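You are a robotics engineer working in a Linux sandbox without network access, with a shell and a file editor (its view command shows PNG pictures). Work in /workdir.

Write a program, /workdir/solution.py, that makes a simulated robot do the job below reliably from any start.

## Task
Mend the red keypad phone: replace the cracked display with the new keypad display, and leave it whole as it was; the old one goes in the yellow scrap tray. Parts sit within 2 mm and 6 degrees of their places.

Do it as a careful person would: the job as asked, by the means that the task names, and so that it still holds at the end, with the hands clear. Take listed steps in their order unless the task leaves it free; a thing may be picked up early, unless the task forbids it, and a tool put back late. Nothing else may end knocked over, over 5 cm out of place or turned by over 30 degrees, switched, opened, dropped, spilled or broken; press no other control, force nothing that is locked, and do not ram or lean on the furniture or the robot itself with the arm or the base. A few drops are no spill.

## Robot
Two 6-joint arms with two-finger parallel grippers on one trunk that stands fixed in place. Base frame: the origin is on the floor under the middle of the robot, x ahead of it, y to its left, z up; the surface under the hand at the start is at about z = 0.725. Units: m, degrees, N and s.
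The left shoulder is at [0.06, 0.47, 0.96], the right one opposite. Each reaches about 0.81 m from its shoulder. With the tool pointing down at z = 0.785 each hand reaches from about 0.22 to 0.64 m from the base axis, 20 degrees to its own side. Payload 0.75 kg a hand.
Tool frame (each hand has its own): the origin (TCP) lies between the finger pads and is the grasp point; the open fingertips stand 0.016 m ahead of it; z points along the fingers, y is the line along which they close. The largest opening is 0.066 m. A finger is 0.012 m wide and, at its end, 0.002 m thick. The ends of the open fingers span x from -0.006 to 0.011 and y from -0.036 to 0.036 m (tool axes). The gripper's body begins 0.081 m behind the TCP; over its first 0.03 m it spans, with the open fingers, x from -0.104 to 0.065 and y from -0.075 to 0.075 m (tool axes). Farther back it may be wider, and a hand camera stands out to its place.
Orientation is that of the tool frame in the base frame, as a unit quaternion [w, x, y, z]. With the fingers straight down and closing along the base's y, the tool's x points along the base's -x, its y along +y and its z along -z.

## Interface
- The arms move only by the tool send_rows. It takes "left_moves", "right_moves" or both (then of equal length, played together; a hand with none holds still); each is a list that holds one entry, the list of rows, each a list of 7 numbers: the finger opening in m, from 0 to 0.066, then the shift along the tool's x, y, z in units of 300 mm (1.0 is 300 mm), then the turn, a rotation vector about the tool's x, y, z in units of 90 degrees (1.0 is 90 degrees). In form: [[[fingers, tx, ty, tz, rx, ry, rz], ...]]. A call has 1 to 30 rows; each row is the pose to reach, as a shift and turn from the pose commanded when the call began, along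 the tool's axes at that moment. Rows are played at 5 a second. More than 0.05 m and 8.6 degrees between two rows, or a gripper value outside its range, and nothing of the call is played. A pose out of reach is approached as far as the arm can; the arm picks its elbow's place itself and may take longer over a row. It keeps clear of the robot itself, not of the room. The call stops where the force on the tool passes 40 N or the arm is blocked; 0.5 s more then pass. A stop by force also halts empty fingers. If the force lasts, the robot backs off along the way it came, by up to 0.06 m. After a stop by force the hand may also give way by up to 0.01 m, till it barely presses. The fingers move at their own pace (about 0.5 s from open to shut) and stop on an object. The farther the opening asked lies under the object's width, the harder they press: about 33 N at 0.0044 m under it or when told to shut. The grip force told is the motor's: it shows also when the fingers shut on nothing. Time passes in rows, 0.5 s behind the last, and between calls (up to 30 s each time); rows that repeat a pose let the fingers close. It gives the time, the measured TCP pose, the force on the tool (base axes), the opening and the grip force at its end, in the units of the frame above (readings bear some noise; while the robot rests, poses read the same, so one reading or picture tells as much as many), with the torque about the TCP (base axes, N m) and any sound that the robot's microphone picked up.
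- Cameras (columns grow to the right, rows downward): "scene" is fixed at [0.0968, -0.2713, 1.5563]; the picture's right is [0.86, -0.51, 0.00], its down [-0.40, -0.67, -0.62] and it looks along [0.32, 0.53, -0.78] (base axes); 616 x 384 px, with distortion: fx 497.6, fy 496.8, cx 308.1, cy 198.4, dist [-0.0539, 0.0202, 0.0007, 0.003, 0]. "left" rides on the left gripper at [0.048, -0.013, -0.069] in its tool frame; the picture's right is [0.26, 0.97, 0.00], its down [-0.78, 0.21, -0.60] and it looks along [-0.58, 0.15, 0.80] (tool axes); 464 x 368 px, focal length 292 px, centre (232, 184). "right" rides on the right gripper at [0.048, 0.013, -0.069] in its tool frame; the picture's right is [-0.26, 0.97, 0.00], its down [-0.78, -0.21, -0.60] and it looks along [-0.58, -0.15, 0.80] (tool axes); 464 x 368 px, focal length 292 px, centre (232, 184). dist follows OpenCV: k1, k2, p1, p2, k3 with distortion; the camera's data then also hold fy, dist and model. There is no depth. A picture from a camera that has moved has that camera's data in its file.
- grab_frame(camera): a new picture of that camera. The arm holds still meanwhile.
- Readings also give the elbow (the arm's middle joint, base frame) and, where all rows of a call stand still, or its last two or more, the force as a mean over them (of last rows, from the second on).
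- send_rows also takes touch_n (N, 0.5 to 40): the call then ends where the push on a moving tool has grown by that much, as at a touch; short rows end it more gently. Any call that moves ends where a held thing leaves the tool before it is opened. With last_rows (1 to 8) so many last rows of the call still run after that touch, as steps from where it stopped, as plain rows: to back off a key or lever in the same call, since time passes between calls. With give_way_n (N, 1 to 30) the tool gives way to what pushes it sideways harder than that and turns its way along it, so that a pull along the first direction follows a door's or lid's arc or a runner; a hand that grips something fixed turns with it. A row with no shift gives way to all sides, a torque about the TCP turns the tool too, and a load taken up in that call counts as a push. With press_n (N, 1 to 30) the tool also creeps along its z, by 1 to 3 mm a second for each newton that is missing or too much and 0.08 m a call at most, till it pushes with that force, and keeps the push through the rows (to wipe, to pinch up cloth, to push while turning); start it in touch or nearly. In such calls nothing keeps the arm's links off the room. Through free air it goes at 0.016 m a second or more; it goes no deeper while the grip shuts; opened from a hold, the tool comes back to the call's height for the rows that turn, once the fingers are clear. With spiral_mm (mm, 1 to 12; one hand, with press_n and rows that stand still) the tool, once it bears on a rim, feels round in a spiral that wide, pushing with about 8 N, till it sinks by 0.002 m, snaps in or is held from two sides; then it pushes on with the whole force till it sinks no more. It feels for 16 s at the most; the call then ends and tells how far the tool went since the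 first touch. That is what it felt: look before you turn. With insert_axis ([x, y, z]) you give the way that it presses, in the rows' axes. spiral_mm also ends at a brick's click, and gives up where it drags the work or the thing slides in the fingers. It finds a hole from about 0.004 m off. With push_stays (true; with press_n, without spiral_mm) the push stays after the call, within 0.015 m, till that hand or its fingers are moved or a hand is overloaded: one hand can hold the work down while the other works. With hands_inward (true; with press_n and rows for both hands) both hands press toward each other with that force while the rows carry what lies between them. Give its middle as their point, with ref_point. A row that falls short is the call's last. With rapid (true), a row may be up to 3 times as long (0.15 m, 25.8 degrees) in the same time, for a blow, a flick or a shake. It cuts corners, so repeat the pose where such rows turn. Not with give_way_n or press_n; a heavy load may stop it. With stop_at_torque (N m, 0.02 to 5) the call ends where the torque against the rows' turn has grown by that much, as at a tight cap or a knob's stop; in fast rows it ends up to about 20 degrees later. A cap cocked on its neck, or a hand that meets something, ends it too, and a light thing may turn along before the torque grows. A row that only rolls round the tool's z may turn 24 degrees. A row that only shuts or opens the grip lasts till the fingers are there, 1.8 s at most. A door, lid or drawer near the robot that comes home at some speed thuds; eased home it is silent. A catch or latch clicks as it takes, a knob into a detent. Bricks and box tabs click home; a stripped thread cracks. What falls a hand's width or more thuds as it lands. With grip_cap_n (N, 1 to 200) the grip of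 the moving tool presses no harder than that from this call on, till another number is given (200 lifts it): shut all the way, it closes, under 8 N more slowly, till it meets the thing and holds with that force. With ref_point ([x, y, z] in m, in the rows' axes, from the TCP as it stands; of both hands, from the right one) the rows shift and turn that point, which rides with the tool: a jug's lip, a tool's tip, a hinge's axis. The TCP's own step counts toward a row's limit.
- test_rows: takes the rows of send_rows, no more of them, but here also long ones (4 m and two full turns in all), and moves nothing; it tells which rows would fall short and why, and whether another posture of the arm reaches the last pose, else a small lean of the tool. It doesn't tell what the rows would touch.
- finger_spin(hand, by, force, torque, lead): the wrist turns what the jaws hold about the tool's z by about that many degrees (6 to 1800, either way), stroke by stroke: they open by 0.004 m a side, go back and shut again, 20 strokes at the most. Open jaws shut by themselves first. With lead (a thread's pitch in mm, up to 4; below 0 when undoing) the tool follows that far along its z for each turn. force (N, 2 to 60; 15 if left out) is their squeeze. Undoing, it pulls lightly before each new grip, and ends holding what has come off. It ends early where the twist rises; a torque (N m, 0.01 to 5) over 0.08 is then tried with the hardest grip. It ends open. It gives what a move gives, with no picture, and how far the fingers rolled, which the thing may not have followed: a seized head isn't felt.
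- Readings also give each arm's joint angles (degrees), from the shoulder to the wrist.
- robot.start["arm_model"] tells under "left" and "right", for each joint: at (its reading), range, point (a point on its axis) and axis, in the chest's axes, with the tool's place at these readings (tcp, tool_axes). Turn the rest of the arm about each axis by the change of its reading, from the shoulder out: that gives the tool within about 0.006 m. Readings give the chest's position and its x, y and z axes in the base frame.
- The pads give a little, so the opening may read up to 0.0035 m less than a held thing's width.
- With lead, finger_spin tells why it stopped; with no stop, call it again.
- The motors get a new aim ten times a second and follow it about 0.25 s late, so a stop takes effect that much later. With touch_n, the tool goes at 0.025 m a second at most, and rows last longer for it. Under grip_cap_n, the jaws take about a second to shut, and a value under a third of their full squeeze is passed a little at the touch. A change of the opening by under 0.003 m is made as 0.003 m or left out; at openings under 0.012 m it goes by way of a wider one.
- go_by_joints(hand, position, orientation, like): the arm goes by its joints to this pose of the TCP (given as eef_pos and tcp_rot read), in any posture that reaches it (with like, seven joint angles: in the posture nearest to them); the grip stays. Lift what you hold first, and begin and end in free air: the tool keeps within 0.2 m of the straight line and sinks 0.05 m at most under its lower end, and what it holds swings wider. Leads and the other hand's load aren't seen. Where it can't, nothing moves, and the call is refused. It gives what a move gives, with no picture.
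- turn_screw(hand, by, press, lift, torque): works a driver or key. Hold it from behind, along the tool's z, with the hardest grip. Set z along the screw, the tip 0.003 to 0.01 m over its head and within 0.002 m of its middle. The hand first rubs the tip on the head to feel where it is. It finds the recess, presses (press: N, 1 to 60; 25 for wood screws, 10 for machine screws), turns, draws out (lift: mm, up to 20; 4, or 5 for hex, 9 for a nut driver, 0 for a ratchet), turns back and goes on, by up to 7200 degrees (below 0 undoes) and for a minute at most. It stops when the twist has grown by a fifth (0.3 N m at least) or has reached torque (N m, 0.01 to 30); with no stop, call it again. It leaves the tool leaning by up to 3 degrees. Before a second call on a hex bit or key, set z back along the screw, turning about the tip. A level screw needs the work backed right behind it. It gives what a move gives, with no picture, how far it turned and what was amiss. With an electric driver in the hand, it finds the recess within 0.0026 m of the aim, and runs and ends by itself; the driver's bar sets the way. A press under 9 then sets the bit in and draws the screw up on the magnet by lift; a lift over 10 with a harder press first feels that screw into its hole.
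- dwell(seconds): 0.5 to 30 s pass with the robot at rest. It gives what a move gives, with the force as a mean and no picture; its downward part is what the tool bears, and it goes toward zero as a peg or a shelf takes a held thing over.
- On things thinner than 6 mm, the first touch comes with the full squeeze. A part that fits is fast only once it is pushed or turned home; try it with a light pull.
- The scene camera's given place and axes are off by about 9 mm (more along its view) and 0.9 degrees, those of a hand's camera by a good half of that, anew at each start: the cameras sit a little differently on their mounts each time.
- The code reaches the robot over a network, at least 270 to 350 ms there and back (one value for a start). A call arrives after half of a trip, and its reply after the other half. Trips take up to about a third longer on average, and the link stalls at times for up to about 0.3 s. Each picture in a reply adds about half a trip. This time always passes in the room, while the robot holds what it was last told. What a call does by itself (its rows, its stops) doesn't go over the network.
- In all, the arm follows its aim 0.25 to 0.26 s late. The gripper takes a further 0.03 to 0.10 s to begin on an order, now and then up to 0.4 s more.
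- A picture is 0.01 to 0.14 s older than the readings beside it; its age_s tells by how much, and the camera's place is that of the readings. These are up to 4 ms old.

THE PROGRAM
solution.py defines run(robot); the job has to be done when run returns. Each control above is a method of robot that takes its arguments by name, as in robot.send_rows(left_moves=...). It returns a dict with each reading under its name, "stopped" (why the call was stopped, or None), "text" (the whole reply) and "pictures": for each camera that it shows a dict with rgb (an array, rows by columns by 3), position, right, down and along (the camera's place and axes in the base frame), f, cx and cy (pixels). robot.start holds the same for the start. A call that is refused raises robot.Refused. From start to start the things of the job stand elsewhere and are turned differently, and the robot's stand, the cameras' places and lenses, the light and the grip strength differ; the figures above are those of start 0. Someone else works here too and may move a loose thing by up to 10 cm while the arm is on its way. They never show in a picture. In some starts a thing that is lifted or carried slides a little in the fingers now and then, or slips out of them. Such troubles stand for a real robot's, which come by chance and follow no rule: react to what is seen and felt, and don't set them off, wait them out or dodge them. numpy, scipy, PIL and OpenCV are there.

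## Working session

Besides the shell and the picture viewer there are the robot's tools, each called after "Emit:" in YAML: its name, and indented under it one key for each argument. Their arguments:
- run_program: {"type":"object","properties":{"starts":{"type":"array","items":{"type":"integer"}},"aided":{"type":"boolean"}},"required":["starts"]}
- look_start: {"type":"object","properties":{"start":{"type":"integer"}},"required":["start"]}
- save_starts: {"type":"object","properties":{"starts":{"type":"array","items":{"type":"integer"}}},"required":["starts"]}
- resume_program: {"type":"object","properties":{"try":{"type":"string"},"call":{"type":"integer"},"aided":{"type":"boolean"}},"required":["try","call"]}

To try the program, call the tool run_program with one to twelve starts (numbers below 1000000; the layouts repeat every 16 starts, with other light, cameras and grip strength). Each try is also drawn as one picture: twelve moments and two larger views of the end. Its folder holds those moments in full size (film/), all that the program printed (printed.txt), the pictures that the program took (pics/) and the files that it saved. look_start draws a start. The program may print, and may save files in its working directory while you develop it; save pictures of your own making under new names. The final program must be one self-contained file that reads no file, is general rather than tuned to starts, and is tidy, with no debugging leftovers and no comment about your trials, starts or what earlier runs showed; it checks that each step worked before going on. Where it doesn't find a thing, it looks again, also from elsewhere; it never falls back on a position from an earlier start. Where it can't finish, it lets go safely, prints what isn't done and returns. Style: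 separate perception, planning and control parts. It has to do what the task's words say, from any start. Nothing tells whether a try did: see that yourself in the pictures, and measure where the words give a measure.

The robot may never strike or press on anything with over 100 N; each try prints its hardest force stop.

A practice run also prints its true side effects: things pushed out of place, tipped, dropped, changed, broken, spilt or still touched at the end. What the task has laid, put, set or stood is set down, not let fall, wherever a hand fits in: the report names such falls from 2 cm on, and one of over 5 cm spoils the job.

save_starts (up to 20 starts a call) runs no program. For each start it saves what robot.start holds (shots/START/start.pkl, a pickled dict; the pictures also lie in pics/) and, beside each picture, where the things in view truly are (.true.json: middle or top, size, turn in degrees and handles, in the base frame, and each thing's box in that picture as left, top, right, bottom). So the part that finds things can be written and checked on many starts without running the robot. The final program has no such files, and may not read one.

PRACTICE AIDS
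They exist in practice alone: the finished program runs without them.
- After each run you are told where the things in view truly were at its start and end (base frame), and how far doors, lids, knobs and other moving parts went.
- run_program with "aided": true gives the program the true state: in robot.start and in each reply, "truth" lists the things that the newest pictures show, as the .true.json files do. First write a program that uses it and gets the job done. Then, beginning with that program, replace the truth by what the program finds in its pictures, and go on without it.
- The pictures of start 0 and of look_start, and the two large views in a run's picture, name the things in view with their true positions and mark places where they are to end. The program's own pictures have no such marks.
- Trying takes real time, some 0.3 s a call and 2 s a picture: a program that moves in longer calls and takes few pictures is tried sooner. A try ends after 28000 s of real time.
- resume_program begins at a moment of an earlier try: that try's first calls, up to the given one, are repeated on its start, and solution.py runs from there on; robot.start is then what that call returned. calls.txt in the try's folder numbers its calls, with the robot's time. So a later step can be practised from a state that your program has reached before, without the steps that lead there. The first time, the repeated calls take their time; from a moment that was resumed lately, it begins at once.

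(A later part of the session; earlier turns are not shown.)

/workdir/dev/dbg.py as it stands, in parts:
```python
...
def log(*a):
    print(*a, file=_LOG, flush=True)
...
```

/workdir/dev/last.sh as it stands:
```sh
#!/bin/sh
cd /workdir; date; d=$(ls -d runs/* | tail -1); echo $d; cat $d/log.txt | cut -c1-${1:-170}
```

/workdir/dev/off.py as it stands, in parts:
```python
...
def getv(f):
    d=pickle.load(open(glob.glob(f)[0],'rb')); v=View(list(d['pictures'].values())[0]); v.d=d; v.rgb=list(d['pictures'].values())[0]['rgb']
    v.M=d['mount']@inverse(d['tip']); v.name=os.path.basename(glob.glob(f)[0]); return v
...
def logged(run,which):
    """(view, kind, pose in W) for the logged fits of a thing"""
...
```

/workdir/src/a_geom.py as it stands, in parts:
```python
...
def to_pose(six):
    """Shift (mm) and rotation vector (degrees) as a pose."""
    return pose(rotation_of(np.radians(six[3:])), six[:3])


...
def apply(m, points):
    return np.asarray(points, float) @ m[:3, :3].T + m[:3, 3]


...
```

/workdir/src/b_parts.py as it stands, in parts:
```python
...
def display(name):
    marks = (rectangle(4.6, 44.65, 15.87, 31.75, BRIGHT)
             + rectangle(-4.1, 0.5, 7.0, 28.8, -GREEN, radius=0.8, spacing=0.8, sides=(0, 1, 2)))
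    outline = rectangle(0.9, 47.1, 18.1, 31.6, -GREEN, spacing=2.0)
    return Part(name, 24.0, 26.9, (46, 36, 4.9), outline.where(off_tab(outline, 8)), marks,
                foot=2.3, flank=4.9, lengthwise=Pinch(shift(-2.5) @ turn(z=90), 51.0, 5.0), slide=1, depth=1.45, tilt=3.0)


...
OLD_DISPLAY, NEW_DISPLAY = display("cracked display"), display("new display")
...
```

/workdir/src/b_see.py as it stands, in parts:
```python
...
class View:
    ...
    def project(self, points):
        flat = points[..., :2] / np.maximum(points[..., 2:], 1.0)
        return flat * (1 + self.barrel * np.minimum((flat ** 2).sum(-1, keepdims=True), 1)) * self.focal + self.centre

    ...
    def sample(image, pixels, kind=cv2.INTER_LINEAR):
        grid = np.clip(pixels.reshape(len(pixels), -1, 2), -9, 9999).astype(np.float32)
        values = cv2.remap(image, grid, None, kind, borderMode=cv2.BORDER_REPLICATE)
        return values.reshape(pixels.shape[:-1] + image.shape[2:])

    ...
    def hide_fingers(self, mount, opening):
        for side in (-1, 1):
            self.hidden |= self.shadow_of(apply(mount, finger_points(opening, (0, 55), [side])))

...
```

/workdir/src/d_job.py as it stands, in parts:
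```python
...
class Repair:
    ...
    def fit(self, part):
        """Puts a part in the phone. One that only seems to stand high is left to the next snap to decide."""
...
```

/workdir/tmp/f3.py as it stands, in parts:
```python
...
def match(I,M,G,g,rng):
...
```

```bash
cd /workdir; dev/last.sh 200
```

```text
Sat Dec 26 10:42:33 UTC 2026
runs/065_start16
STEP 6 scrap cracked display call 114 t 161.5
      TEXT ['left hand out of reach, approached as far as the arm can: row 2 (row 2: joint 6 at its end (1 is at the shoulder); short by 0.003 m and 2.0 degrees)']
TROUBLE a move ended early (out of reach)
      truth new keypad display [0.368, 0.075, 0.738] -90.0 0
      truth white key board [0.373, 0.243, 0.732] -90.0 0
      truth grey keypad [0.373, 0.243, 0.736] -90.0 0
      truth keypad phone body [0.37, 0.17, 0.753] -90.0 0
      truth steel display bezel [0.37, 0.378, 0.731] -90.0 0
      truth red front cover [0.368, 0.314, 0.733] -90.0 0
      truth cracked display [0.364, -0.01, 0.735] -138.0 0
      truth yellow scrap tray [0.37, -0.01, 0.74] -90.0 0
      truth phone vice [0.37, 0.17, 0.742] -90.0 0
STEP 7 scrap cracked display call 116 t 165.3
USE left
        travel [ 1.7  -0.36 -6.92  0.69  0.16 -0.26]
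   bench [ 0.35  0.34  0.16  0.18 -0.21  0.12] 1.00 268 [65, 65, 268, 268, 268]
        travel [-0.49 -0.4   0.92 -0.36 -0.04  0.17]
   spot v028 cracked display edges False 1 (array([ -0., -96.,   7.,  -1.,   1.,  -0.]), '1.00 0.59')
   TRUE cracked display [  -6. -180.    6.] yaw -48.0 tilt 0
PLAN scrapping cracked display left pinch 0 lean 9 z 3.1 op 47 [  -0.14 -180.31  -47.7 ] cost 0.0 spare [124, 66] clear [38, 25] swing [51, 9]
        travel [-1.54 -0.23  0.1   0.02  0.05 -0.18]
    v029 cracked at [  0.46 -95.21   7.06  -0.5    0.7    0.03] 1.00 187
    v030 cracked at [  0.56 -95.44   7.29  -0.52   0.6   -0.01] 1.00 187
        settle 0 [ 0.93 -1.54  0.38 -0.24 -0.3  -0.04]
    v031 cracked at [  0.64 -95.61   7.26  -0.54   0.4   -0.05] 1.00 187
        settle 0 [-0.47  0.52  0.07  0.1   0.05  0.03]
    v032 cracked at [  0.16 -95.09   7.26  -0.47   0.57  -0.06] 0.99 185
        before [-0.03 -0.03  3.13  0.57 -9.52 -0.01]
        lift [-0.07  0.44 11.98  0.11  0.    0.  ] [0.2 0.8 0. ]
    v033 cracked at [  1.35 -95.16  20.23  -1.94   0.19  -0.25] 1.00 148
        grasp [-0.82  0.1   2.45  2.16 -9.25 -0.18] op 35.1 F [0.2 0.8 0. ]
        rise [-0.01  0.    0.42  0.01 -0.   -0.13]
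        travel [ 0.42 -1.76  2.39 -0.4  -0.29  0.11]
    v034 cracked at [   0.93 -182.15   46.58    1.11    0.23  -47.43] 0.98 148
        grasp [-0.89  0.06  3.86  0.46 -9.45 -0.21] op 35.1 F [-0.2 -2.7 -0.4]
    v035 scrap t at [   0.62 -179.74   -0.64   -0.01    0.22    0.05] 1.00 155
        settle 0 [ 1.42 -0.33 -0.62 -0.19 -0.08  0.06]
        down [ 2.7  -2.54  6.05 -0.58 -0.43 -0.09] [-0.4 -0.3  0.8]
        rise [-0.08  0.42 -0.73  0.03  0.11  0.09]
    v036 cracked at [   6.44 -184.46    9.67    0.02    0.39  -48.09] 0.80 149
    v037 scrap t at [   0.7  -179.93   -0.45   -0.13    0.25   -0.03] 1.00 169
        rise [ 0.47 -0.82 -0.44 -0.16 -0.04  0.14]
        rise [ 0.7  -1.11 -1.26 -0.05 -0.11 -0.08]
END DONE calls 153 real 49
```

```bash
cd /workdir
cat > tmp/t2.py <<'E'
exec(open('/workdir/dev/off.py').read())
from scipy.ndimage import median_filter
def crack(view,where):
    spots = np.stack(np.meshgrid(np.arange(-15.5, 16.0), np.arange(-11.5, 12.0), [4.9]), -1)[:, :, 0]
    pixels=view.project(apply(where, spots))
    shade = view.sample(view.image, pixels).mean(2)
    clear = view.sample(view.hidden,pixels,cv2.INTER_NEAREST)==0
    rough=np.abs(shade-cv2.medianBlur(shade,5))/np.median(shade)
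    q=[(rough[i:i+12,j:j+16][clear[i:i+12,j:j+16]]) for i in (0,12) for j in (0,16)]
    q=[a.mean() for a in q if len(a)>100]
    return len(q),(min(q) if q else np.nan),(max(q) if q else np.nan)
for which in ('new','cracked'):
    R=[]
    for run in sorted(glob.glob('runs/05[678]*')+glob.glob('runs/063*')):
        for v,kind,W in logged(run,which):
            R.append(crack(v,v.M@W)+(run[5:]+v.name,kind))
        # lookout
        if which=='new':
            for l in open(run+'/log.txt'):
                m=re.match(r'\s+spot (v\d+) new display.*?array\(\[(.*?)\]',l)
                if m:
                    v=getv(run+'/'+m.group(1)+'.pkl'); v.hide_fingers(v.d['mount'],v.d['opening'])
                    f=v.fit(NEW_DISPLAY.edges,v.M@to_pose(np.array(m.group(2).split(','),float)),(3,)*6)
                    R.append(crack(v,f.pose)+(run[5:]+v.name,'look'))
    a=np.array([r[:3] for r in R]); print(which,len(R),np.bincount(a[:,0].astype(int)),'min-q',np.nanpercentile(a[:,1],[0,1,50,99,100])*100,'max-q',np.nanpercentile(a[:,2],[0,1,50,99,100])*100)
    print(sorted(R,key=lambda r:-r[1] if which=='new' else r[1])[:3])
for f,six in (('runs/063_start16/v028.pkl',(19.7,-49,10.2,25,2,-9.3)),('runs/063_start16/v031.pkl',(19.7,-49,10.2,25,2,-9.3)),('runs/063_start38/v027.pkl',(27.6,-1.2,29.5,0,0,0)),('runs/065_start16/v028.pkl',(0,-96,7,0,0,0))):
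    v=getv(f); v.hide_fingers(v.d['mount'],v.d['opening']); m=v.fit(NEW_DISPLAY.edges,v.M@to_pose(np.array(six,float)),(3,)*6); print(f,m.share,crack(v,m.pose))
E
python3 tmp/t2.py
```

```text
new 330 [  0   0   0   0 330] min-q [0.08 0.2  0.7  1.53 1.74] max-q [0.23 0.3  0.97 6.02 7.28]
[(4, np.float32(0.01735627), np.float32(0.06186983), '056_start13v037.pkl', 'rest-at'), (4, np.float32(0.016034294), np.float32(0.047866166), '056_start13v044.pkl', 'held-off'), (4, np.float32(0.01592333), np.float32(0.04373413), '056_start13v039.pkl', 'held-at')]
cracked 174 [  0   0   0   0 174] min-q [ 4.55  4.86  8.69 10.67 10.74] max-q [17.48 18.15 30.53 40.82 42.38]
[(4, np.float32(0.045475777), np.float32(0.19155145), '057_start14v027.pkl', 'held-at'), (4, np.float32(0.04747155), np.float32(0.17657547), '063_start30v027.pkl', 'held-at'), (4, np.float32(0.04905321), np.float32(0.17475414), '063_start30v023.pkl', 'rest-off')]
runs/063_start16/v028.pkl 0.8074866310160428 (4, np.float32(0.06891487), np.float32(0.2083478))
runs/063_start16/v031.pkl 0.8235294117647058 (4, np.float32(0.06286634), np.float32(0.19056702))
runs/063_start38/v027.pkl 0.8449197860962567 (4, np.float32(0.05963312), np.float32(0.18641014))
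runs/065_start16/v028.pkl 1.0 (2, np.float32(0.004314275), np.float32(0.005002298))
```

```bash
cd /workdir && wc -l src/*.py dev/*.py && cat src/b_parts.py
```

```text
   163 src/a_geom.py
   205 src/b_parts.py
   264 src/b_plan.py
   284 src/b_see.py
   136 src/c_arm.py
   346 src/c_hand.py
   298 src/d_job.py
    45 dev/base.py
    31 dev/dbg.py
    46 dev/dbg2.py
    23 dev/e1.py
     7 dev/e10.py
     9 dev/e11.py
    17 dev/e12.py
     8 dev/e13.py
    11 dev/e14.py
    23 dev/e15.py
    13 dev/e16.py
    15 dev/e17.py
    10 dev/e18.py
    13 dev/e19.py
    25 dev/e2.py
    17 dev/e20.py
    18 dev/e21.py
    10 dev/e3.py
    29 dev/e30.py
    24 dev/e31.py
    21 dev/e4.py
    11 dev/e40.py
    33 dev/e41.py
     2 dev/e42.py
    30 dev/e43.py
    19 dev/e5.py
    14 dev/e6.py
    10 dev/e7.py
     6 dev/e8.py
    12 dev/e9.py
     5 dev/ed.py
    33 dev/geo.py
    17 dev/grasps.py
    31 dev/kin.py
     1 dev/m0.py
    11 dev/m1.py
    22 dev/m2.py
    36 dev/m_drop.py
    20 dev/mont.py
    35 dev/off.py
    19 dev/plot.py
   115 dev/rig.py
    11 dev/settles.py
    54 dev/vis.py
  2658 total


# The shapes of the things, in mm. Those of the phone's parts are given as they sit on the bench.

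VICE = rectangle(-79.88, 79.88, 41.87, 11.45, BLUE_ON_GREEN, radius=6.3, spacing=2.0)
JAWS = rectangle(-68.4, 68.4, 17.0, 23.35, STEEL_ON_BLUE, radius=1.0)
BODY_HALF, BODY_FLANK = 23.85, 24.8
BODY = rectangle(-55.55, 55.55, BODY_HALF, 27.05, GREEN, radius=7.0, spacing=2.0)
LEDGES = ((41.9, 11.5), (BODY_HALF, 27.5))  # y and z of the edges on which a fallen part may lean
ASKEW = (5, 5, 6, 12, 12, 6)


def vice_edges(eye, phone_top=36.0):
    """The vice, as far as the phone in it leaves it in sight."""
    vice = VICE.silhouette(eye, 0.0).not_behind(eye, (-58, -26, 19), (58, 26, 36))
    jaws = JAWS.where((np.abs(JAWS.points[:, 0]) > 58) & ~JAWS.faces(eye))
    return vice.not_behind(eye, (-70, -19, 12), (70, 19, 25)) + jaws.not_behind(eye, (-56.5, -25, 19), (56.5, 25, phone_top))


def bench_edges(eye):
    """The vice with the phone's body in it."""
    body = BODY.where(np.abs(BODY.points[:, 1]) > 18).silhouette(eye, 20.0)
    return vice_edges(eye, 29.0) + body.not_behind(eye, (-52, -21, 28), (50, 21, 34))


def patch(x0, x1, half_width, y=0.0):
    """The low and the high corner of a level rectangle."""
    return np.array([(x0, y - half_width), (x1, y + half_width)], float)


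def covers(area, points, margin):
    return ((points[..., :2] > area[0] - margin) & (points[..., :2] < area[1] + margin)).all(-1)


class Solid:
    """A block that stands on a patch, perhaps with upright holes through it."""

    def __init__(self, area, top, holes=()):
        self.area, self.top, self.holes = area, top, holes

    def clearance(self, points, margin):
        """How high each point stands over it; infinite for those that are more than `margin` beside it."""
        over = covers(self.area, points, margin)
        for hole in self.holes:
            over &= ~covers(hole, points, -margin)
        return np.where(over, points[..., 2] - self.top, np.inf)


class Thing:
    """A loose thing: an upright outline with marks on top. Its own frame lies under its middle."""

    def __init__(self, name, middle, bottom, size, outline, marks, holes=()):
        self.name, self.size = name, np.array(size, float)
        self.seat = shift(middle, 0.0, bottom)
        self.outline, self.marks = outline.moved(inverse(self.seat)), marks.moved(inverse(self.seat))
        self.corners = block(-size[0] / 2, size[0] / 2, size[1] / 2, 0.0, size[2])
        self.solid = Solid(patch(-size[0] / 2, size[0] / 2, size[1] / 2), size[2], [hole - (middle, 0) for hole in holes])

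    def edges(self, eye):
        return self.outline.silhouette(eye, 0.0) + self.marks

    def plain_edges(self, eye):
        """The edges as they show on a ground of any colour."""
        return self.outline.silhouette(eye, 0.0).untinted() + (self.marks.untinted() if self.solid.holes else self.marks)


class Pinch:
    """A place to grip: the fingers close along the y of `frame` on something `width` wide, less a `tab` that they may miss."""

    def __init__(self, frame, width, tab=0.0):
        self.frame, self.width, self.tab = frame, width, tab


class Part(Thing):
    """A part of the phone.

    The fingers' lowest corner grips it `foot` above its underside, on sides that are `flank` high; `lengthwise` is
    the way to grip it where those are not free. It goes into a pocket (`slide` 1) or over a step (-1) that is
    `depth` high. One that snaps home is pressed at `rails` to either side.
    """

    def __init__(self, *shape, foot, flank, lengthwise, slide, depth, tilt, rails=None):
        super().__init__(*shape)
        self.foot, self.flank, self.slide, self.depth, self.tilt, self.rails = foot, flank, slide, depth, tilt, rails
        self.pinches = [Pinch(shift(share * self.size[0]), self.size[1]) for share in (0, -0.15, 0.15, -0.3, 0.3)] + [lengthwise]


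def display(name):
    marks = (rectangle(4.6, 44.65, 15.87, 31.75, BRIGHT)
             + rectangle(-4.1, 0.5, 7.0, 28.8, -GREEN, radius=0.8, spacing=0.8, sides=(0, 1, 2)))
    outline = rectangle(0.9, 47.1, 18.1, 31.6, -GREEN, spacing=2.0)
    return Part(name, 24.0, 26.9, (46, 36, 4.9), outline.where(off_tab(outline, 8)), marks,
                foot=2.3, flank=4.9, lengthwise=Pinch(shift(-2.5) @ turn(z=90), 51.0, 5.0), slide=1, depth=1.45, tilt=3.0)


def bezel():
    marks = (rectangle(4.36, 44.9, 15.9, 32.2, -STEEL)
             + rectangle(-6.9, -2.0, 10.1, 29.6, STEEL, radius=0.8, spacing=0.8, sides=(0, 1, 2)))
    outline = rectangle(-1.75, 49.85, 20.8, 32.7, STEEL)
    return Part("bezel", 24.0, 29.0, (51.6, 41.6, 3.7), outline.where(off_tab(outline, 11)), marks, [patch(4.4, 44.9, 15.9)],
                foot=0.3, flank=3.7, lengthwise=Pinch(shift(-2.5) @ turn(z=90), 56.7, 5.1),
                slide=-1, depth=2.8, tilt=3.0, rails=18.4)


def keys():
    marks = (rectangle(-19.75, -9.17, 5.05, 36.0, RED, y=-10.7) + rectangle(-19.75, -9.17, 5.05, 35.9, GREEN, y=10.7)
             + rectangle(-46.3, -22.0, 15.7, 36.1, BRIGHT, sides=(0, 1, 2)))
    outline = rectangle(-50.6, -6.0, 19.0, 33.0, RED, sides=(0, 1, 2))
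    return Part("keypad with the key board", -29.5, 26.9, (43, 38, 9.1), outline, marks,
                foot=2.1, flank=4.1, lengthwise=Pinch(shift(2.6) @ turn(z=90), 48.2, 5.2), slide=1, depth=1.45, tilt=3.0)


def cover():
    marks = (rectangle(3.7, 45.1, 16.4, 35.2, -RED, radius=2.0, spacing=1.8)
             + rectangle(-47.3, -7.6, 16.9, 35.2, -RED, radius=2.0, spacing=1.8))
    outline = rectangle(-55.8, 55.8, 23.9, 35.2, RED, radius=7.2, spacing=1.8)
    return Part("cover", 0.0, 27.0, (111.8, 48, 8.2), outline, marks, [patch(3.7, 45.1, 16.4), patch(-47.3, -7.6, 16.9)],
                foot=2.5, flank=8.2, lengthwise=Pinch(shift(-2.0) @ turn(z=90), 11.3),
                slide=-1, depth=1.35, tilt=2.0, rails=20.3)


def off_tab(outline, half_width):
    """Which points of an outline lie clear of a tab at its near end."""
    return (outline.outward[:, 0] > -0.5) | (np.abs(outline.points[:, 1]) > half_width)


COVER, KEYS, BEZEL = cover(), keys(), bezel()
OLD_DISPLAY, NEW_DISPLAY = display("cracked display"), display("new display")
DISPLAYS = {OLD_DISPLAY, NEW_DISPLAY}
TRAY_RIM = rectangle(-55, 55, 42.5, 22.0, YELLOW, radius=8.0)
TRAY = Thing("scrap tray", 0.0, 0.0, (110, 85, 22), TRAY_RIM, TRAY_RIM.where(slice(0)), [patch(-52, 52, 39.5)])


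def phone_edges(eye):
    """The closed phone in its vice."""
    cover_edges = COVER.edges(eye - COVER.seat[:3, 3]).moved(COVER.seat)
    return vice_edges(eye) + cover_edges + KEYS.marks.moved(KEYS.seat)


def tilted_starts(m):
    return [m @ turn(x, y) for x, y in ((0, 0), (14, 0), (-14, 0), (28, 0), (-28, 0), (0, 14), (0, -14))]


def find_near(view, thing, guess, sigma, spans):
    """The match of a thing within `spans` of `guess` (camera frame), or None. It may have tilted, or lie on anything."""
    def attempt(model, start, sigma):
        return view.fit(model, start, sigma, (6, 4, 3, 3), start=view.scan(model, start, spans, 1.0))

    match = attempt(thing.edges, guess, sigma)
    for starts, loose, margin in (([guess], sigma, 0.03), (tilted_starts(guess), ASKEW, 0.1)):
        if match.share < 0.8:
            rival = max((attempt(model, start, loose) for model in (thing.edges, thing.plain_edges) for start in starts),
                        key=lambda rival: rival.whole)
            if rival.whole > match.whole + margin:
                log('      RIVAL %.2f %.2f -> %.2f %.2f' % (match.share, match.whole, rival.share, rival.whole), to_six(inverse(match.pose) @ rival.pose)); view.fit(thing.plain_edges, rival.pose, (0.1,) * 6, (3,)); view.fits = view.fits[-1:]  #DEV
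                match = rival
            else: view.fits = view.fits[:1]  #DEV
    return match if match.good() else None


def shows_cracks(view, where):
    """Whether the screen of the display at `where` (camera frame) is broken up by cracks."""
    spots = np.stack(np.meshgrid(np.arange(-15, 16.0), np.arange(-11, 12.0), [4.9]), -1)[:, :, 0]
    shade = view.sample(view.image, view.project(apply(where, spots))).mean(2)
    return (shade - cv2.GaussianBlur(shade, (0, 0), 1.5)).std() > 0.05 * shade.mean()


def sightings(view, model, frames, sigma):
    """Good matches of a model in the planes of these frames (camera frame), each given with its span."""
    peaks = sorted((peak for frame, span in frames for peak in view.sweep(model, frame, span, 2.0)), key=lambda peak: -peak[1])
    starts = [start for start, score in peaks[:12] if score > 0.33]
    if sigma is ASKEW:
        starts = [m for start in starts for m in tilted_starts(start)]
    matches = [view.fit(model, start, sigma, (6, 4, 3, 3)) for start in starts]
    return [match for match in matches if match.good(0.65) and match.whole > 0.5]


def spot(view, bench, thing, point, others):
    """The pose of a thing that a picture shows round `point` on the bench (camera frame), or None.

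    It is first taken to lie flat, then to lean on something. What lies at the places of the `others` is not taken for it.
    """
    def is_it(match):
        return (not any(np.linalg.norm((inverse(bench) @ match.pose - other)[:3, 3]) < 8 for other in others)
                and not any(rival.whole > match.whole and np.linalg.norm((rival.pose - match.pose)[:3, 3]) < 20 for rival in matches)
                and (thing not in DISPLAYS or shows_cracks(view, match.pose) == (thing is OLD_DISPLAY)))

    flat, leaning = [(bench @ shift(*point, 3), 150)], []
    if abs(point[1]) < 110:
        flat += [(bench @ shift(z=28), 60), (bench @ shift(z=12), 80)]
        leaning = [(bench @ shift(0, side * y, z) @ turn(x=-side * tilt), 56)
                   for side in (-1, 1) for y, z in LEDGES for tilt in (22, 38, 54)]
    searches = [(flat, (5, 5, 6, 2, 2, 5)), (flat + leaning, ASKEW)]
    if thing is TRAY:
        searches = [([(bench @ shift(*point), 150)], (5, 5, 1.5, 2, 2, 5))]
    matches, best = [], None
    for frames, sigma in searches:
        for model in (thing.edges, thing.plain_edges):
            matches += sightings(view, model, frames, sigma)
            best = max(filter(is_it, matches), key=lambda match: match.whole, default=None)
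            log('   spot', view.name, thing.name, model.__name__, sigma is ASKEW, len(matches), best and (to_six(inverse(bench) @ best.pose).round(), '%.2f %.2f' % (best.share, best.whole))); view.fits = []  #DEV
            if best: view.fit(model, best.pose, (0.1,) * 6, (3,))  #DEV
            if best and best.share > 0.82:
                return inverse(bench) @ best.pose
    return inverse(bench) @ best.pose if best else None
```

```bash
cd /workdir && cat src/d_job.py
```

```text
# --------------------------------------------------------------------- job

LOOKOUTS = [(0, -130), (0, 130), (0, 0), (-70, -220), (70, -220), (70, -80), (-70, -80), (-70, 80), (70, 80), (70, 220), (-70, 220)]
ASIDES = np.array([(0, 0), (0, 0), (0, 0), (20, 15), (-20, -15), (0, 0), (15, -25), (-15, 25)])  # so that no search is like the last
UNDER = {BEZEL: NEW_DISPLAY, COVER: KEYS}
FLUSH, UNSNAPPED = 0.7, 2.2
MOST_TROUBLES = 14
MOST_TROUBLES = 5  #DEV


class Repair:
    """The steps of the job, and what is known of where the loose things are."""

    def __init__(self, robot):
        self.robot = robot
        self.hands = [Hand(robot, "left"), Hand(robot, "right")]
        self.places = {part: part.seat for part in (COVER, KEYS, BEZEL, OLD_DISPLAY)}
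        self.unsure = {NEW_DISPLAY, TRAY}
        self.flush = {}
        self.searches = 0
        self.plan = Planner(self.hands, self.places)
        self.to_do = ([(self.survey, TRAY, "find the {}"), (self.survey, NEW_DISPLAY, "find the {}")]
                      + [(self.take_off, part, "take off the {}") for part in (COVER, KEYS, BEZEL)]
                      + [(self.scrap, OLD_DISPLAY, "lay the {} in the scrap tray")]
                      + [(self.fit, part, "fit the {}") for part in (NEW_DISPLAY, BEZEL, KEYS, COVER)])

    # Finding things

    def overviews(self):
        """Pictures of the table: the first at hand, then others with the arms in one place after another."""
        yield View(self.robot.start["pictures"]["scene"])
        for ahead, aside in ((340, 0.8), (300, 1.3), (420, 1.2), (330, 0.45)):
            for hand in self.hands:
                hand.retire(ahead, aside)
            for camera in ("scene", "left", "right"):
                yield View(self.robot.grab_frame(camera=camera)["pictures"][camera])

    def find_phone(self):
        for view in self.overviews():
            found, score = view.sweep(phone_edges, inverse(view.camera) @ shift(450, 0, TABLE_HEIGHT), 320, 4.0)[0]
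            log('   scene %.2f' % score, to_six(view.camera @ found))  #DEV
            if score < 0.6:
                continue
            for hand in self.hands:
                hand.bearings = Bearings(hand.arm.kin, view.camera @ found)
            plan = self.plan.fitting(COVER, COVER.seat)
            if plan and self.bring_in(plan[0].hand):
                return
        raise Trouble("the phone is not to be found")

    def worker(self):
        return next((hand for hand in self.hands if hand.at_work), None)

    def bring_in(self, hand):
        """Brings a hand over the phone, the other one out of its way. Tells whether it has its bearings."""
        other = next(h for h in self.hands if h is not hand)
        log('USE', hand.name)  #DEV
        if not hand.at_work:
            other.retire()
        if other.bearings.sightings and not hand.bearings.sightings:
            hand.bearings = Bearings(hand.arm.kin, other.bearings.bench)
        first = not hand.bearings.sightings and not other.bearings.sightings
        for point, distance in (((0, 0, 0), 110), ((0, 45, 0), 150), ((0, -45, 0), 130)):
            tip = self.plan.viewpoint(hand, point, distance)
            if tip is not None:
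                hand.go_and_look(tip)
                vice = hand.find_bench(first) if hand.calibrate() else None
                if vice is not None:
                    tip = inverse(vice) @ hand.tip()
                    allowance = np.inf if first else 3 if hand.bearings.sightings else 35
                    if np.linalg.norm((apply(vice, VICE.points) - VICE.points)[:, :2], axis=1).max() > allowance:
                        self.follow(shift(*vice[:2, 3]) @ turn(z=heading(vice)))
                    hand.take_bearings(tip)
                    return True
        hand.retire()
        return False

    def follow(self, moved):
        """Takes the bench's frame along with a vice that has moved; the mat and what lies on it stay behind."""
        log('FOLLOW', to_six(moved))  #DEV
        for hand in self.hands:
            hand.bearings.follow(moved)
        self.plan.mat = inverse(moved) @ self.plan.mat
        self.places.update({thing: inverse(moved) @ where for thing, where in self.places.items() if not in_phone(where)})

    def use(self, hand):
        if not hand.at_work and not self.bring_in(hand):
            raise Trouble(f"the {hand.name} hand does not get its bearings")

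    def locate(self, thing):
        """Where a thing is; if that is in doubt, it is looked for, from one place after another."""
        if thing not in self.unsure:
            return self.places[thing]
        others = [where for other, where in self.places.items()
                  if other not in self.unsure and TRAY not in (thing, other) and {thing, other} != DISPLAYS and not in_phone(where)]
        aside, self.searches = ASIDES[self.searches % len(ASIDES)], self.searches + 1
        for point in ([self.places[thing][:2, 3]] if thing in self.places else []) + LOOKOUTS:
            point = point + aside
            hands = sorted(self.hands, key=lambda hand: not hand.at_work)
            hand = next((hand for hand in hands if self.plan.viewpoint(hand, (*point, 0), 130) is not None), None)
            if hand is None:
                continue
            self.use(hand)
            tip = self.plan.viewpoint(hand, (*point, 0), 130)
            if tip is None:
                continue
            hand.go_and_look(tip)
            view = hand.picture()
            where = spot(view, inverse(hand.camera()), thing, point, others)
            dev_save(view); dev_true(view, thing)  #DEV
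            if where is not None:
                self.unsure.discard(thing)
                self.places[thing] = where
                return where
        raise Trouble(f"the {thing.name} is not to be found")

    def confirm(self, hand, thing, guess, span=6):
        """Looks at a thing from where the hand is. Tells whether it was seen near `guess`."""
        where = hand.measure(thing, guess, RESTING, (span, span, 0))
        self.places[thing] = guess if where is None else where
        if where is None:
            self.unsure.add(thing)
        return where is not None

    # Handling things

    def reach_for(self, part, plan):
        """Brings a hand over a part as `plan` has it; returns the grip and the place to go to, or None and None.

        The plan is made anew once that hand has its bearings, and whenever the part is seen to lie otherwise.
        """
        for tries in range(6):
            expected = self.locate(part)
            grip, place = plan(part, expected) or (None, None)
            if grip is None:
                return None, None
            if not grip.hand.at_work:
                self.use(grip.hand)
                continue
            log('PLAN', plan.__name__, part.name, grip.hand.name, 'pinch', part.pinches.index(grip.pinch), 'lean', grip.lean, 'z %.1f' % grip.tip[2, 3], 'op %d' % grip.opening, to_six(place)[[0, 1, 5]], *self.plan.note)  #DEV
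            where = self.places[part] = grip.hand.hover(part, expected, grip)
            if part is not NEW_DISPLAY and height_over_seat(part, where) < 1.4:
                self.flush.setdefault(part, corner_heights(part, where))
            if alike(where, expected, np.array([3.5, 3.5, 3, 4, 4, 6]) * max(1, tries - 1)):
                return grip, place
        raise Trouble(f"the {part.name} is never seen the same way twice")

    def take(self, part, grip):
        try:
            grip.hand.take(part, self.places[part], grip)
        except Snag:
            self.plan.snags.append(grip.on(self.places[part]))
            raise
        self.plan.snags.clear()

    def flush_of(self, part):
        """How a part's corners read when it is home, as the first close look in the phone has told."""
        return self.flush.get(OLD_DISPLAY if part is NEW_DISPLAY else part, 0.3)

    def height(self, part):
        return height_over_seat(part, self.places[part], self.flush_of(part))

    def put_down(self, hand, place):
        part = hand.held
        if not self.confirm(hand, part, hand.set_down(place), 8):
            raise Trouble(f"the {part.name} is not where it was set down")

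    def park(self, part):
        """Sets a part down on a free spot of the mat."""
        grip, place = self.reach_for(part, self.plan.parking)
        if grip is None:
            raise Trouble(f"no hand can lay the {part.name} aside")
        self.take(part, grip)
        grip.hand.carry(place)
        self.put_down(grip.hand, place)

    def pick_up(self, part, plan):
        """Takes a part in the grip that `plan` gives; where there is none, by way of the mat."""
        for _ in range(3):
            grip, _ = self.reach_for(part, plan)
            if grip:
                self.take(part, grip)
                return grip
            self.park(part)
        raise Trouble(f"no hand can take the {part.name} where it has to go")

    # The steps: each looks at how things stand and does what is left, so it can be taken again

    def survey(self, thing):
        if not self.worker():
            self.find_phone()
        self.locate(thing)

    def take_off(self, part):
        where = self.locate(part)
        if where[2, 3] > 3 or slant(where) > 3:
            self.park(part)

    def scrap(self, part):
        if in_tray(part, self.locate(part), self.locate(TRAY)):
            return
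        hand = self.pick_up(part, self.plan.scrapping).hand
        place = self.plan.place_in_tray(part, hand)
        for _ in range(2):
            if place is None:
                raise Trouble(f"the {part.name} cannot be laid in the tray from this grip")
            hand.carry(place)
            if not self.confirm(hand, TRAY, self.places[TRAY], 12):
                raise Trouble("the scrap tray is not where it was")
            aimed, place = place, self.plan.place_in_tray(part, hand)
            if place is not None and np.abs(gap(place, aimed)).max() < 15:
                break
        self.put_down(hand, aimed if place is None else place)
        self.confirm(hand, TRAY, self.places[TRAY], 12)
        if not in_tray(part, self.places[part], self.locate(TRAY)):
            raise Trouble(f"the {part.name} is not in the tray")

    def fit(self, part):
        """Puts a part in the phone. One that only seems to stand high is left to the next snap to decide."""
        if UNDER.get(part) in self.unsure:
            self.take_off(part)
            self.fit(UNDER[part])
        grip = self.reach_for(part, self.plan.fitting)[0] if near_seat(part, self.locate(part)) else None
        for _ in range(3):
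            if grip and self.height(part) < (UNSNAPPED if part.rails else FLUSH):
                break
            grip = self.pick_up(part, self.plan.fitting)
            self.places[part] = grip.hand.see(part, grip.hand.insert(self.flush_of(part)))
            log('      released', corner_heights(part, self.places[part]) - self.flush_of(part), 'flush', self.flush_of(part))  #DEV
        allowed = UNSNAPPED
        if part.rails and self.height(part) < UNSNAPPED:
            allowed = 1.5 * FLUSH if grip.hand.press(part, self.places[part], grip) else FLUSH
            self.places[part] = grip.hand.see(part, self.places[part])
            log('      pressed', allowed, corner_heights(part, self.places[part]) - self.flush_of(part))  #DEV
        if self.height(part) > allowed:
            if part.rails:
                self.unsure.add(UNDER[part])
            raise Trouble(f"the {part.name} does not go home")

    # Keeping at it

    def unload(self):
        """Frees the working hand: puts what it still holds back where it took it, and rises."""
        hand = self.worker()
        if hand and hand.held:
            part = hand.held
            self.unsure.add(part)
            if hand.holds():
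                hand.travel(self.places[part] @ inverse(hand.grasp))
                self.places[part] = hand.set_down(self.places[part])
            else:
                self.places[part] = hand.let_go()
        if hand:
            hand.rise()

    def carry_out(self):
        troubles, smooth = 0, True
        while self.to_do and troubles <= MOST_TROUBLES:
            step, thing, _ = self.to_do[0]
            dev_step(self)  #DEV
            try:
                self.unload()
                if not smooth and self.worker():
                    self.bring_in(self.worker())
                step(thing)
                self.to_do.pop(0)
                smooth = True
            except Trouble as trouble:
                print(f"trouble: {trouble}")
                log('TROUBLE', trouble); dev_truth(self)  #DEV
                troubles, smooth = troubles + 1, False
                self.unsure.add(thing)

    def withdraw(self):
        for _ in range(3):
            try:
                self.unload()
                if self.worker():
                    self.worker().retire()
                return
            except Trouble as trouble:
                print(f"trouble: {trouble}")


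def run(robot):
    robot = Robot(robot)  #DEV
    repair = dev_resume(robot) or Repair(robot)  #DEV
    #FINAL repair = Repair(robot)
    try:
        repair.carry_out()
    except Exception: import traceback; log(traceback.format_exc())  #DEV
    finally:
        repair.withdraw()
    for _, thing, words in repair.to_do:
        print("not done:", words.format(thing.name))
    log('END', 'DONE' if not repair.to_do else 'NOT DONE', 'calls', robot.calls, 'real %d' % (time.time() - _BEAT[1]))  #DEV
```

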